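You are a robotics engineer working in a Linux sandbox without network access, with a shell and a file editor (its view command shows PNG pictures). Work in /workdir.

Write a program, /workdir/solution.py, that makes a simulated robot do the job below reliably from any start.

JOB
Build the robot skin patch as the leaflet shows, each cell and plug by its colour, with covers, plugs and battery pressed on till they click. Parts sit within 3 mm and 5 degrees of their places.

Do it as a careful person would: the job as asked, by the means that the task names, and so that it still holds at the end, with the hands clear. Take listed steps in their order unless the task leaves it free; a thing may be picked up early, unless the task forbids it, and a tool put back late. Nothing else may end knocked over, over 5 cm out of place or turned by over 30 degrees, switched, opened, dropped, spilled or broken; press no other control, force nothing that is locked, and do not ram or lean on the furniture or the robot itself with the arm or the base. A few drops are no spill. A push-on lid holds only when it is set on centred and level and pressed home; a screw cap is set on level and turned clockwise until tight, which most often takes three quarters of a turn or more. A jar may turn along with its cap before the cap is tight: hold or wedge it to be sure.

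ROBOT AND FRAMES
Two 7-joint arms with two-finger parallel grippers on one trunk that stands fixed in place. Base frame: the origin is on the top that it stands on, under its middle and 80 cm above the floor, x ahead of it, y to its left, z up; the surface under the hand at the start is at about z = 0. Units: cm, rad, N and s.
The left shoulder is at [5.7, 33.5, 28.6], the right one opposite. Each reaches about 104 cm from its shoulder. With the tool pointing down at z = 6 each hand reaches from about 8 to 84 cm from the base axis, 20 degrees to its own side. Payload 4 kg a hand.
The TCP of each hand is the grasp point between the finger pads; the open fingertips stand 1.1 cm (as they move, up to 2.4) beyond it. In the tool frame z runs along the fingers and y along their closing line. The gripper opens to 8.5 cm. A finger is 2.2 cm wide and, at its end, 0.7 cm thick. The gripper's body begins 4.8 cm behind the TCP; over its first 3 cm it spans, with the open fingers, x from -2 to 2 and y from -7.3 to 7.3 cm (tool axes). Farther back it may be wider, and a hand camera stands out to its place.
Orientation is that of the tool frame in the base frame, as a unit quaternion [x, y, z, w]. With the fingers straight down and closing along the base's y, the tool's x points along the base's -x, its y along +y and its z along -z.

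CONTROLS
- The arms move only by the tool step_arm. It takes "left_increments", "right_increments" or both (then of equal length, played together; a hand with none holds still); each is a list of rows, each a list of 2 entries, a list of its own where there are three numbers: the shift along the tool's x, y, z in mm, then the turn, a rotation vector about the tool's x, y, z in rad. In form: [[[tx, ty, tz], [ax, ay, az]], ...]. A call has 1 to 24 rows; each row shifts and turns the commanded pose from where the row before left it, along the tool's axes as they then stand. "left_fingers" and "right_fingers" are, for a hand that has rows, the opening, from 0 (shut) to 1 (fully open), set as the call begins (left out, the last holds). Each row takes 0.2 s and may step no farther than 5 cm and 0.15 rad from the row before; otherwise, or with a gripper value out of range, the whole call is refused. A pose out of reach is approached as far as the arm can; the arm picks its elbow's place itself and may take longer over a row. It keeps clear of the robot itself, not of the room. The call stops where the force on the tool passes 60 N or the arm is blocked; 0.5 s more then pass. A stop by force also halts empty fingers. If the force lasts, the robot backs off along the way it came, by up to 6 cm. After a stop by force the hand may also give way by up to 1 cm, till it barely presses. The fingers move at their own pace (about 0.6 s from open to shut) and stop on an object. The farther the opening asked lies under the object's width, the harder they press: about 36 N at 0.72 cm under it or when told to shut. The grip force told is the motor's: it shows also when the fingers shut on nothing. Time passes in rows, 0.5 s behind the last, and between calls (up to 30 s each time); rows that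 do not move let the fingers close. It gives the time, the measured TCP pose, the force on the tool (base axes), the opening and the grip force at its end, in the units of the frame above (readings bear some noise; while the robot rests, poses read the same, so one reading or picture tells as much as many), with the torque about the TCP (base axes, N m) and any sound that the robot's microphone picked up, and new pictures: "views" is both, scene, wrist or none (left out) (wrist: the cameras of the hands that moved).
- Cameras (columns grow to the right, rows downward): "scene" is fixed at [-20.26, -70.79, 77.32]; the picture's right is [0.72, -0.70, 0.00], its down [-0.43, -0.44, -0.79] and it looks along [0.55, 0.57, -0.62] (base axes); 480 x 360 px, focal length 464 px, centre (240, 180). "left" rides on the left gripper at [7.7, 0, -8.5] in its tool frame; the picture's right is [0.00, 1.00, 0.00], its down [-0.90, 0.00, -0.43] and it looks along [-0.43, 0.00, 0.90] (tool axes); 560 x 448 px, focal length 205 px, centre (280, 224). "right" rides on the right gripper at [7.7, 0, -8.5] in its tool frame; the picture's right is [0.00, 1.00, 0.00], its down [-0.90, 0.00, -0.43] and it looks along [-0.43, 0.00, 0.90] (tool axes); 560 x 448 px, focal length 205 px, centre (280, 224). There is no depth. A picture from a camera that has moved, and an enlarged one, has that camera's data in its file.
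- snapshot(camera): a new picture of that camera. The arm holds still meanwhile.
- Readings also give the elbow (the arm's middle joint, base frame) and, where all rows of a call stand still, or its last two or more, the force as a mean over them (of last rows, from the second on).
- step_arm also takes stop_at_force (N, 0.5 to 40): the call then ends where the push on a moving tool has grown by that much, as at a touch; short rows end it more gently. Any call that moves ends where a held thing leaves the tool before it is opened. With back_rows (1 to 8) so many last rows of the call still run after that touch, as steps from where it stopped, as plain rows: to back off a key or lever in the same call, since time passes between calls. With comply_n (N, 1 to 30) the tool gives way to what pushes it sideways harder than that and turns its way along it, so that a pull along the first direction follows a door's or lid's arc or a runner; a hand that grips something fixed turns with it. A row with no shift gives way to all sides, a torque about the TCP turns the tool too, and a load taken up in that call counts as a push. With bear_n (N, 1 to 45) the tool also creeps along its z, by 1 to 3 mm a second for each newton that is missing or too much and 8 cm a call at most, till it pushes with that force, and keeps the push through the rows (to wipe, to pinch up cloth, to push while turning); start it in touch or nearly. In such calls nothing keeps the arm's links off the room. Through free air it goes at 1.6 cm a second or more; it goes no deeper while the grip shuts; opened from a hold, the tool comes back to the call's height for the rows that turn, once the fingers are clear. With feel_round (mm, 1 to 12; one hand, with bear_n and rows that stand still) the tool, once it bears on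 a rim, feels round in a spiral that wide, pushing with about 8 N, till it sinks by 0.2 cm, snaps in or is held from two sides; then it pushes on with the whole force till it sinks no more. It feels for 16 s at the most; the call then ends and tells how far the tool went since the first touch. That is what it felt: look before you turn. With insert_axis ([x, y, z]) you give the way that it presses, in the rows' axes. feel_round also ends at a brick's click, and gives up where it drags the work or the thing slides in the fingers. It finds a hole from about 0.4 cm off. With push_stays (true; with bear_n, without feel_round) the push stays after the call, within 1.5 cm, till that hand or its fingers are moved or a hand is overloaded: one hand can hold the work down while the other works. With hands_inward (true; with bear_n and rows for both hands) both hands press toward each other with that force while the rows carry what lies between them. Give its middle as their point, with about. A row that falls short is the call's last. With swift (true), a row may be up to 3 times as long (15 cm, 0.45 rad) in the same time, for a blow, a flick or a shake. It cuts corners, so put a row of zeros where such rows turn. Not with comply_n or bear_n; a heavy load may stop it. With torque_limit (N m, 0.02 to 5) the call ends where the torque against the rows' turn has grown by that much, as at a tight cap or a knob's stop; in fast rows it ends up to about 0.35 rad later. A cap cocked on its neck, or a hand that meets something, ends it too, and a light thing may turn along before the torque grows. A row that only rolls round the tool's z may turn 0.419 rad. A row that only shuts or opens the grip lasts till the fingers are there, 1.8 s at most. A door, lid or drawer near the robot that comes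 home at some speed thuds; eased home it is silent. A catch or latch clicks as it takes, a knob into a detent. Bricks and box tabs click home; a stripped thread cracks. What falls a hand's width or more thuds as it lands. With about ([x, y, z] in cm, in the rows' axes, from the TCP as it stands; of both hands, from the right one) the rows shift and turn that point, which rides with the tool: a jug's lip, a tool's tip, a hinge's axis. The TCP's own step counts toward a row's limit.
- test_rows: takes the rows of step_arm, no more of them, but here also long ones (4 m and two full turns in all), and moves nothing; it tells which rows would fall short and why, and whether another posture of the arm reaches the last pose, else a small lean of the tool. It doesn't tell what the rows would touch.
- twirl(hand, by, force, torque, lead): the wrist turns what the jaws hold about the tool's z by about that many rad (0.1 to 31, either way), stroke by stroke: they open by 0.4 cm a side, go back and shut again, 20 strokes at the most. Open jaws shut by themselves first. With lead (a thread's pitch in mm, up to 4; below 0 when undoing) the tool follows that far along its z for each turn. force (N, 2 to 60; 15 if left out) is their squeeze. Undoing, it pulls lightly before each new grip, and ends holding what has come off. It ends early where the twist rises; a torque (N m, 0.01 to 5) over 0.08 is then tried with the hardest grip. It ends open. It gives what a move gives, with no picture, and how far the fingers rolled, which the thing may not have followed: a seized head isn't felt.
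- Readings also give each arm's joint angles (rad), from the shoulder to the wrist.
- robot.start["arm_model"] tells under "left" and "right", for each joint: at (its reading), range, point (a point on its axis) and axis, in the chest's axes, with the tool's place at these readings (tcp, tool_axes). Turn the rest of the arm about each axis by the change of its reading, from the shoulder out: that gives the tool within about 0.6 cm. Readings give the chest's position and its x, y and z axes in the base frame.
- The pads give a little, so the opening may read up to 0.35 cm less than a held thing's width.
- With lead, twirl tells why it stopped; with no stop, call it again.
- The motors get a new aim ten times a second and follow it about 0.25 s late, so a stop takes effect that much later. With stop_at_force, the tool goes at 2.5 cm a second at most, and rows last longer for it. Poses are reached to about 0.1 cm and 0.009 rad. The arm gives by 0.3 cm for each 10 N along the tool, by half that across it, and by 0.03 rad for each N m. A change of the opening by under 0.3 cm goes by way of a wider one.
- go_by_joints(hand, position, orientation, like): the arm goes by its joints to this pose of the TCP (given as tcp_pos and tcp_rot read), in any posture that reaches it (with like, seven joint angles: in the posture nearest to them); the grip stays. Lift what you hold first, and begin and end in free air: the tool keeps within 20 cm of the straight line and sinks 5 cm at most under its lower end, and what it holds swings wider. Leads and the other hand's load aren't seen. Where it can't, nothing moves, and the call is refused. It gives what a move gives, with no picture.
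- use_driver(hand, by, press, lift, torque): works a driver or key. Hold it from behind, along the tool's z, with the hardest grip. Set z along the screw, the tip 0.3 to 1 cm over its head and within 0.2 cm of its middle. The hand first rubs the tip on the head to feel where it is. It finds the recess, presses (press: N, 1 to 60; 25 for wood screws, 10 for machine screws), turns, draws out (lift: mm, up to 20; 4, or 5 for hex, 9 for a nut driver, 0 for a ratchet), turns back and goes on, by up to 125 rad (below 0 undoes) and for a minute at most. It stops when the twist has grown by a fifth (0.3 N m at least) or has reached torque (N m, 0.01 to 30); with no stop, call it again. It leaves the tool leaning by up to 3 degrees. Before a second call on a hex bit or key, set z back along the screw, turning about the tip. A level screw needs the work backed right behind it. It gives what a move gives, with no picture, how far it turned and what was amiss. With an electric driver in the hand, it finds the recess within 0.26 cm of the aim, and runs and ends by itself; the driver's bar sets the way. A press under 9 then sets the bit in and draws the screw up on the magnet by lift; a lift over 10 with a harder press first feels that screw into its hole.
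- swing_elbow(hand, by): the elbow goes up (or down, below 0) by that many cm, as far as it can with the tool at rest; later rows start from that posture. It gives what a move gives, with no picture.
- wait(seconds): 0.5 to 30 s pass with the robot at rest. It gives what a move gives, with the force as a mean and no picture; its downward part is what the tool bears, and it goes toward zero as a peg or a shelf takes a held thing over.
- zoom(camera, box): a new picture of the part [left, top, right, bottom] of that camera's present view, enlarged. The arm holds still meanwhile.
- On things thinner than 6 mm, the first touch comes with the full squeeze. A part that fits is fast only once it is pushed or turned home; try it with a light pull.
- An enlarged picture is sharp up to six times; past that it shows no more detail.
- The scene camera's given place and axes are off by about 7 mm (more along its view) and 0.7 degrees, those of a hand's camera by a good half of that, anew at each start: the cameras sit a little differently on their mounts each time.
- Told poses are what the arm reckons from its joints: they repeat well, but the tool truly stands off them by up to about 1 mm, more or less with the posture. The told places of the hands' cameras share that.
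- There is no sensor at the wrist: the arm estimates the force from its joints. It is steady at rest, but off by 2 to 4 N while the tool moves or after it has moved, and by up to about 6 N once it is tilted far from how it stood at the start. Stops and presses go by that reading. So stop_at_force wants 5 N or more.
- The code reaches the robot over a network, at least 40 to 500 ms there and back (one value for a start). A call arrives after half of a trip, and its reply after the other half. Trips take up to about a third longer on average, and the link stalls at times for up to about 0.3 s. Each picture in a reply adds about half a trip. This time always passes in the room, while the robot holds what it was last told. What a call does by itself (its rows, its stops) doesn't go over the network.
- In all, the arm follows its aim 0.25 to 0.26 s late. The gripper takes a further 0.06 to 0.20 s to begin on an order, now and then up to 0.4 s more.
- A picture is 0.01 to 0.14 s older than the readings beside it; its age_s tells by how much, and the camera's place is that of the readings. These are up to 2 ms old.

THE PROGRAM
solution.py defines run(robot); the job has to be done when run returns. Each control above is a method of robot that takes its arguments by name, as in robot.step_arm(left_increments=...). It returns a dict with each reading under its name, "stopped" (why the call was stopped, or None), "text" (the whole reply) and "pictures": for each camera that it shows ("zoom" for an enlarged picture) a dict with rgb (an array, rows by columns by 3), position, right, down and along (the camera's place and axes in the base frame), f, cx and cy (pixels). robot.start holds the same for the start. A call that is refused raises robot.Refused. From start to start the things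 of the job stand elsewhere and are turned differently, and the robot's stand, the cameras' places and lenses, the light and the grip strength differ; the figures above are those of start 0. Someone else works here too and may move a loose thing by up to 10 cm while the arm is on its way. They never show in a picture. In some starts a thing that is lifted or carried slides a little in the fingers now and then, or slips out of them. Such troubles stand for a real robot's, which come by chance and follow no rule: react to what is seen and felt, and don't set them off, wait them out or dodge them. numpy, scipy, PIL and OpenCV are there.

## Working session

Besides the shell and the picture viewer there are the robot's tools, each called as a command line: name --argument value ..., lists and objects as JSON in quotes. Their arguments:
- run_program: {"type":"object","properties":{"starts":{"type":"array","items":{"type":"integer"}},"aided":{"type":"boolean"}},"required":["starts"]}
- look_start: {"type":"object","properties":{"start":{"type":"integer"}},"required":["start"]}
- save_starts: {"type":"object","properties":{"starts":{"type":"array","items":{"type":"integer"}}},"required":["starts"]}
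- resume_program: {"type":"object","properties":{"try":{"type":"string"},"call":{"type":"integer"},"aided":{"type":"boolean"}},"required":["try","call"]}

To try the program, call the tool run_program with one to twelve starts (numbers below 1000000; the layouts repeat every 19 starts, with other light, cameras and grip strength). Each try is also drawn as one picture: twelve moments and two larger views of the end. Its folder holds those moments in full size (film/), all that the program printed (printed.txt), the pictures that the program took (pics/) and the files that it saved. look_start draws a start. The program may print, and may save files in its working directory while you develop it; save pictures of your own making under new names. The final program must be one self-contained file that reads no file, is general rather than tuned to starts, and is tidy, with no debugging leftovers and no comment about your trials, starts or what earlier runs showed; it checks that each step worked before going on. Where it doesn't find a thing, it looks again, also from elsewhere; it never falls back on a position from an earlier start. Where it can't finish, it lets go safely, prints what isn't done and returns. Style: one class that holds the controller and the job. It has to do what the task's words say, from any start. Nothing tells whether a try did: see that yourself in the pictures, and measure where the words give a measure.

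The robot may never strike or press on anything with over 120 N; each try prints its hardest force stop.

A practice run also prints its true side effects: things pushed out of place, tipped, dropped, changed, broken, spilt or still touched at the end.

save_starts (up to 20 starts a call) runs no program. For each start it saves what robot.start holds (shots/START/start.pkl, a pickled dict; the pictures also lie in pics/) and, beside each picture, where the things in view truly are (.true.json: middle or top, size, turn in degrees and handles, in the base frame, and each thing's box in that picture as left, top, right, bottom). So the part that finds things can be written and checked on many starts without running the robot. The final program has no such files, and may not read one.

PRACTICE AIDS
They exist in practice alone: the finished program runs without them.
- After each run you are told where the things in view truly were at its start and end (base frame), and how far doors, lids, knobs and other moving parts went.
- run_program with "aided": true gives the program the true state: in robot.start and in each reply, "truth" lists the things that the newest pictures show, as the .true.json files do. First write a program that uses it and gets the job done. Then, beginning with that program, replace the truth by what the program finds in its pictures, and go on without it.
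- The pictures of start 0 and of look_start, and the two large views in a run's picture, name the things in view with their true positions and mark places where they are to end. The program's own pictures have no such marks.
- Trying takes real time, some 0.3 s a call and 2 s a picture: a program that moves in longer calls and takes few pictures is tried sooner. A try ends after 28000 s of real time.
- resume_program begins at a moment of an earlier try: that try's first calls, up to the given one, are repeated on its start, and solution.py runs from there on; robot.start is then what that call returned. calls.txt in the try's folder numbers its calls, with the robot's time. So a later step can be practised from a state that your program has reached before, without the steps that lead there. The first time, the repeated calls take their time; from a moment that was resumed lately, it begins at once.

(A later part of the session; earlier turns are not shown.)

View /workdir/v1.png

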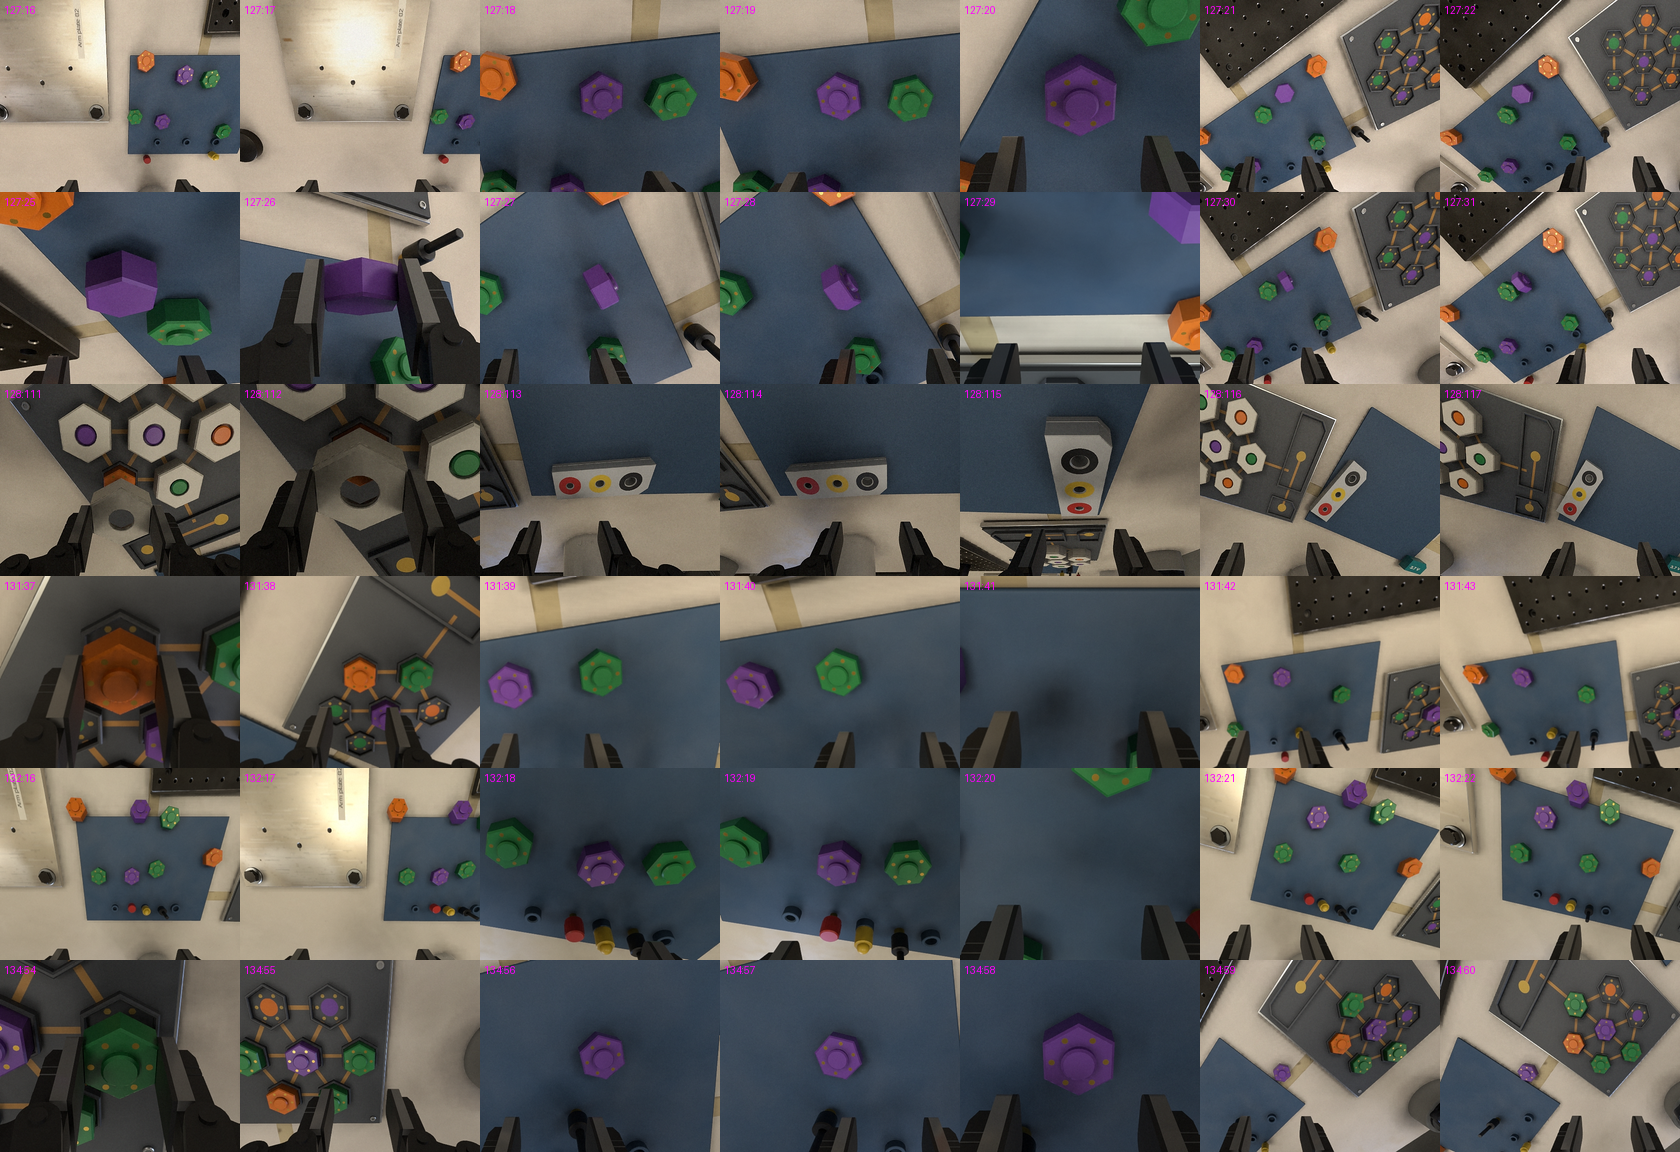

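View /workdir/v2.png

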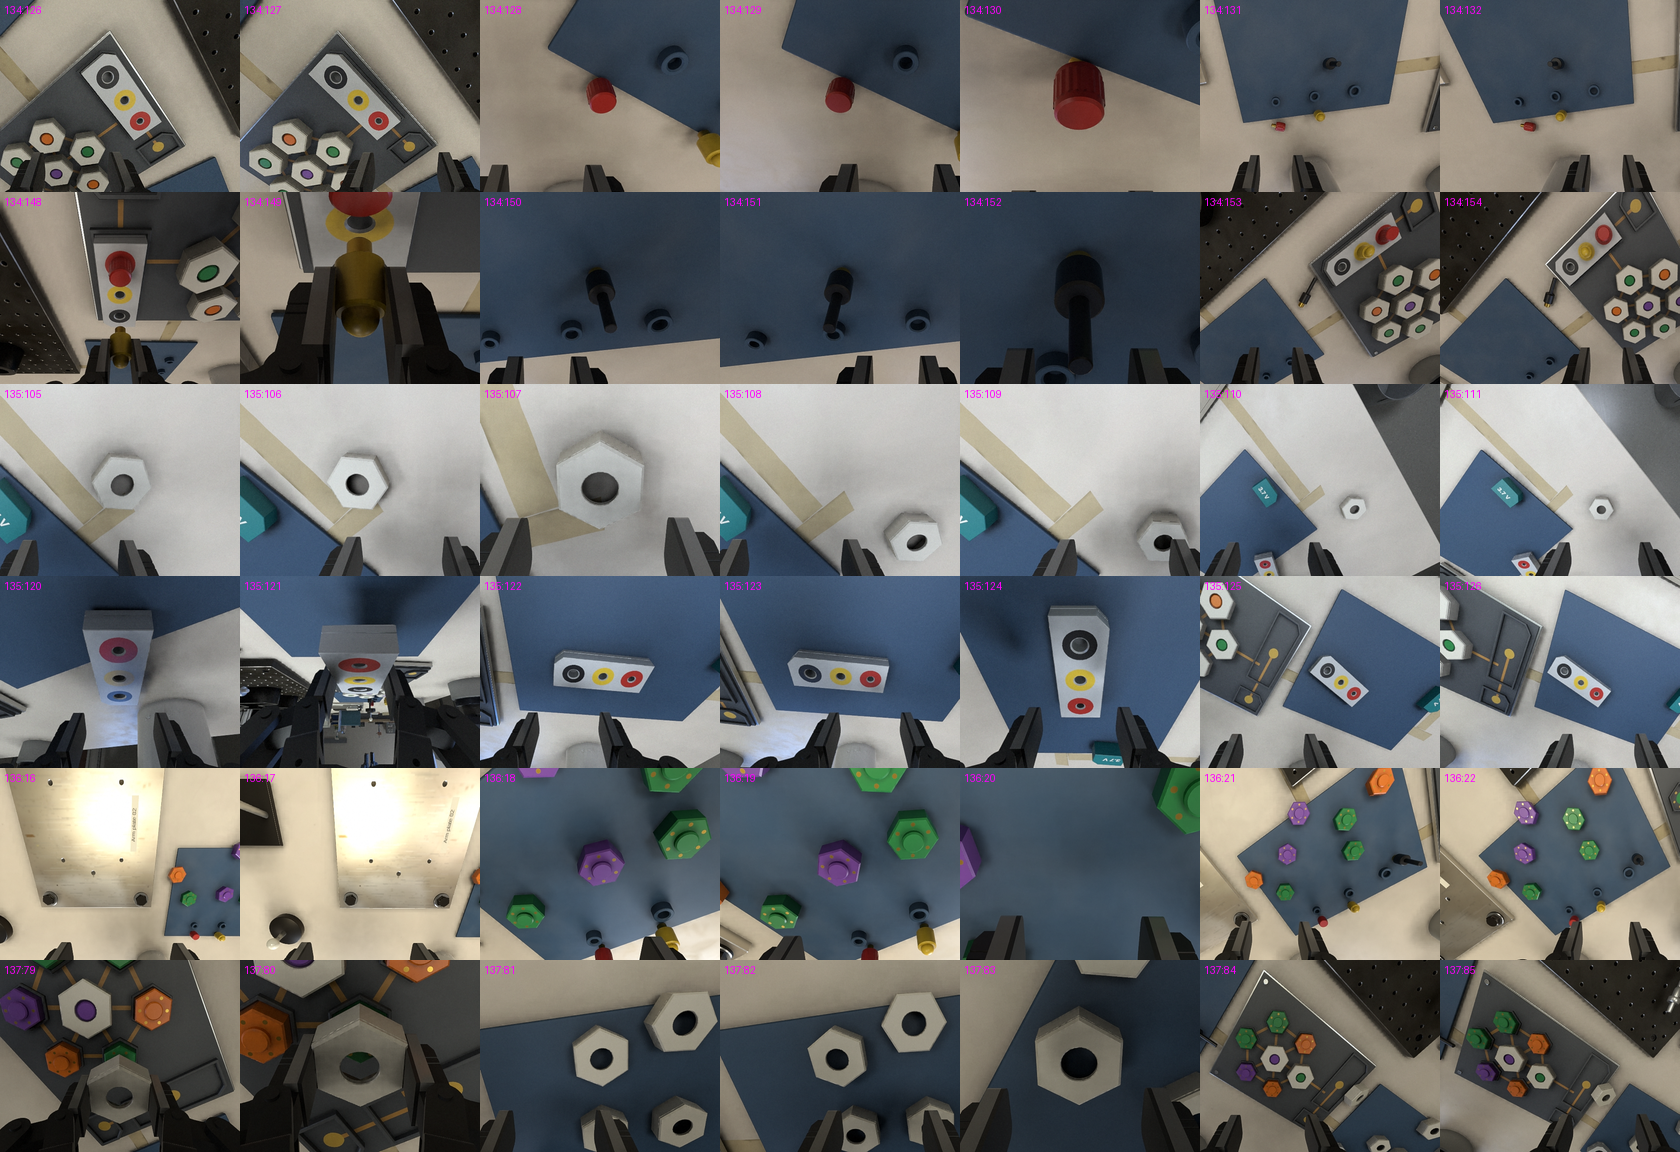

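View /workdir/v3.png

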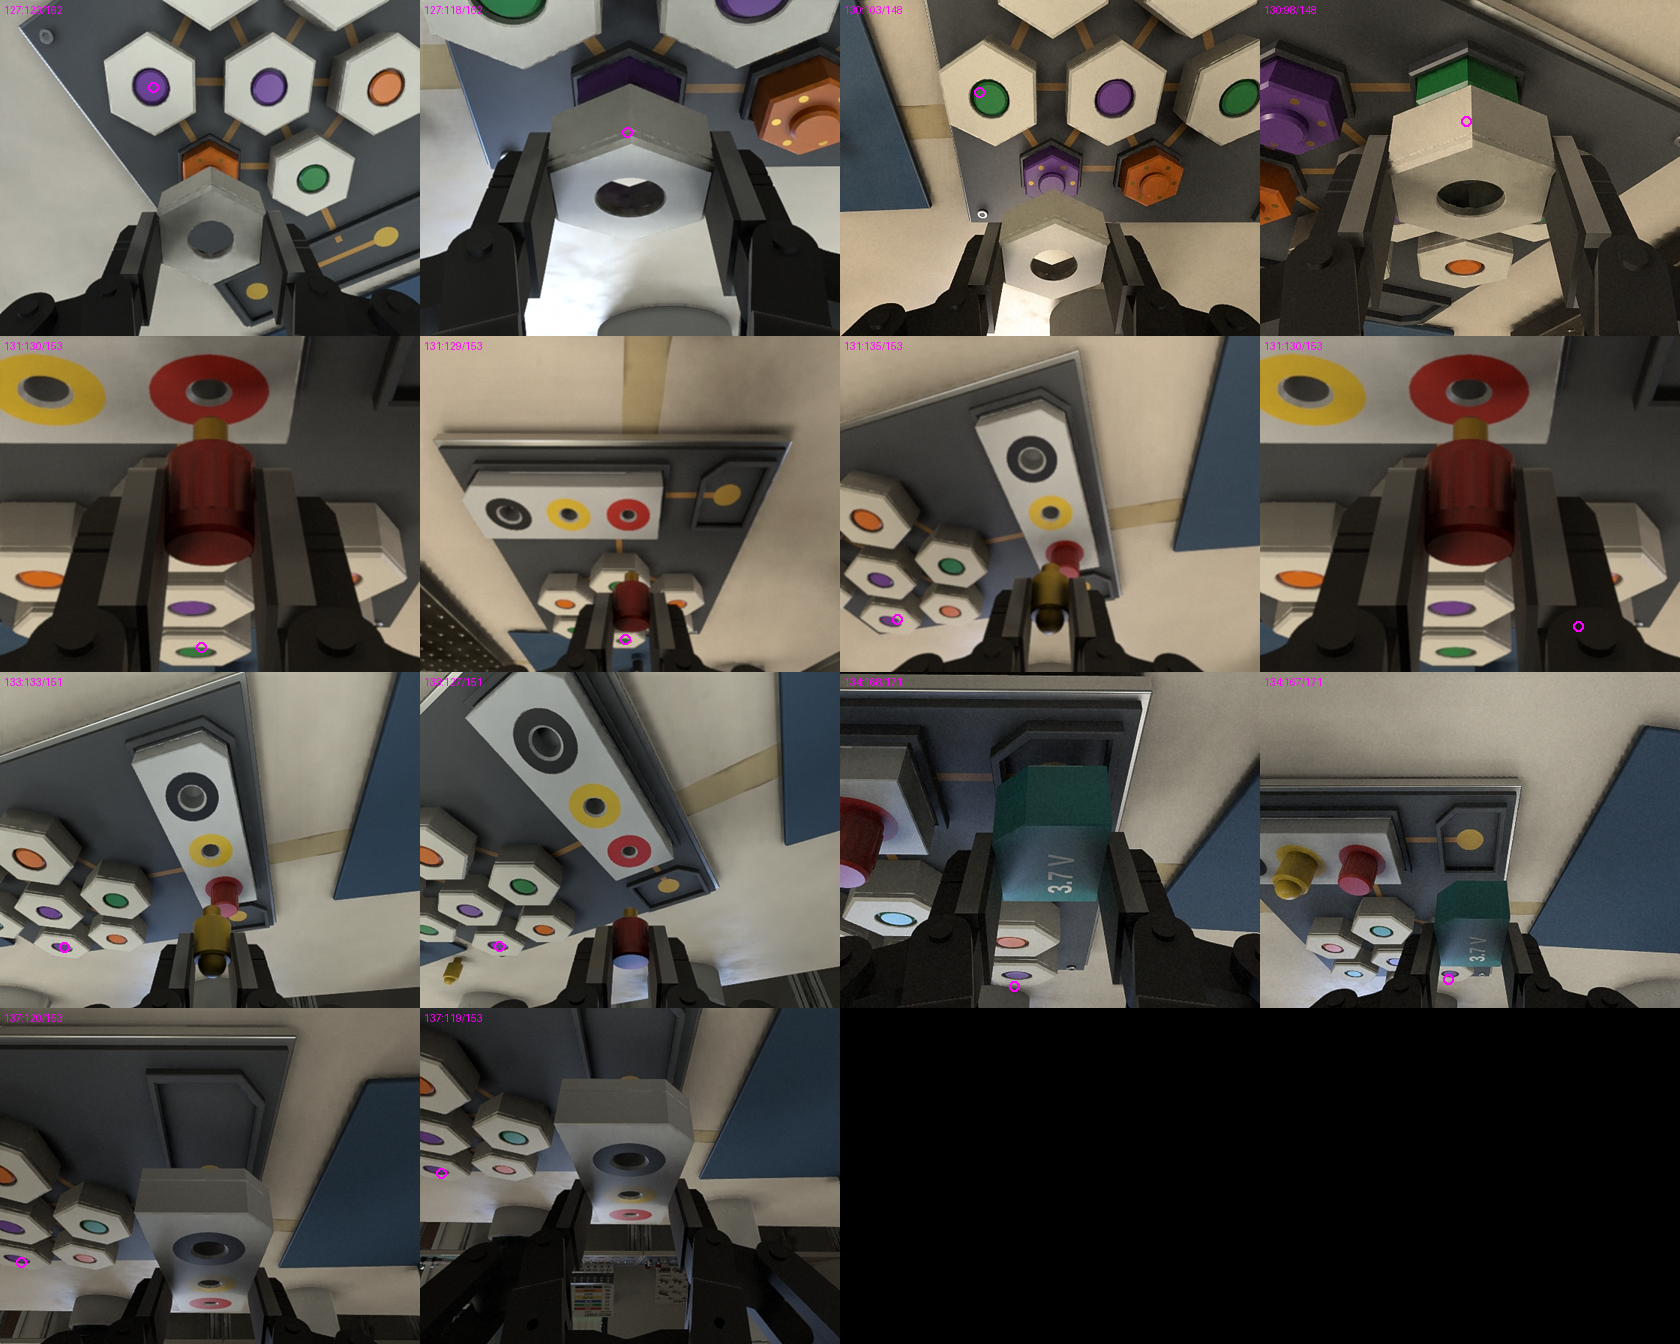

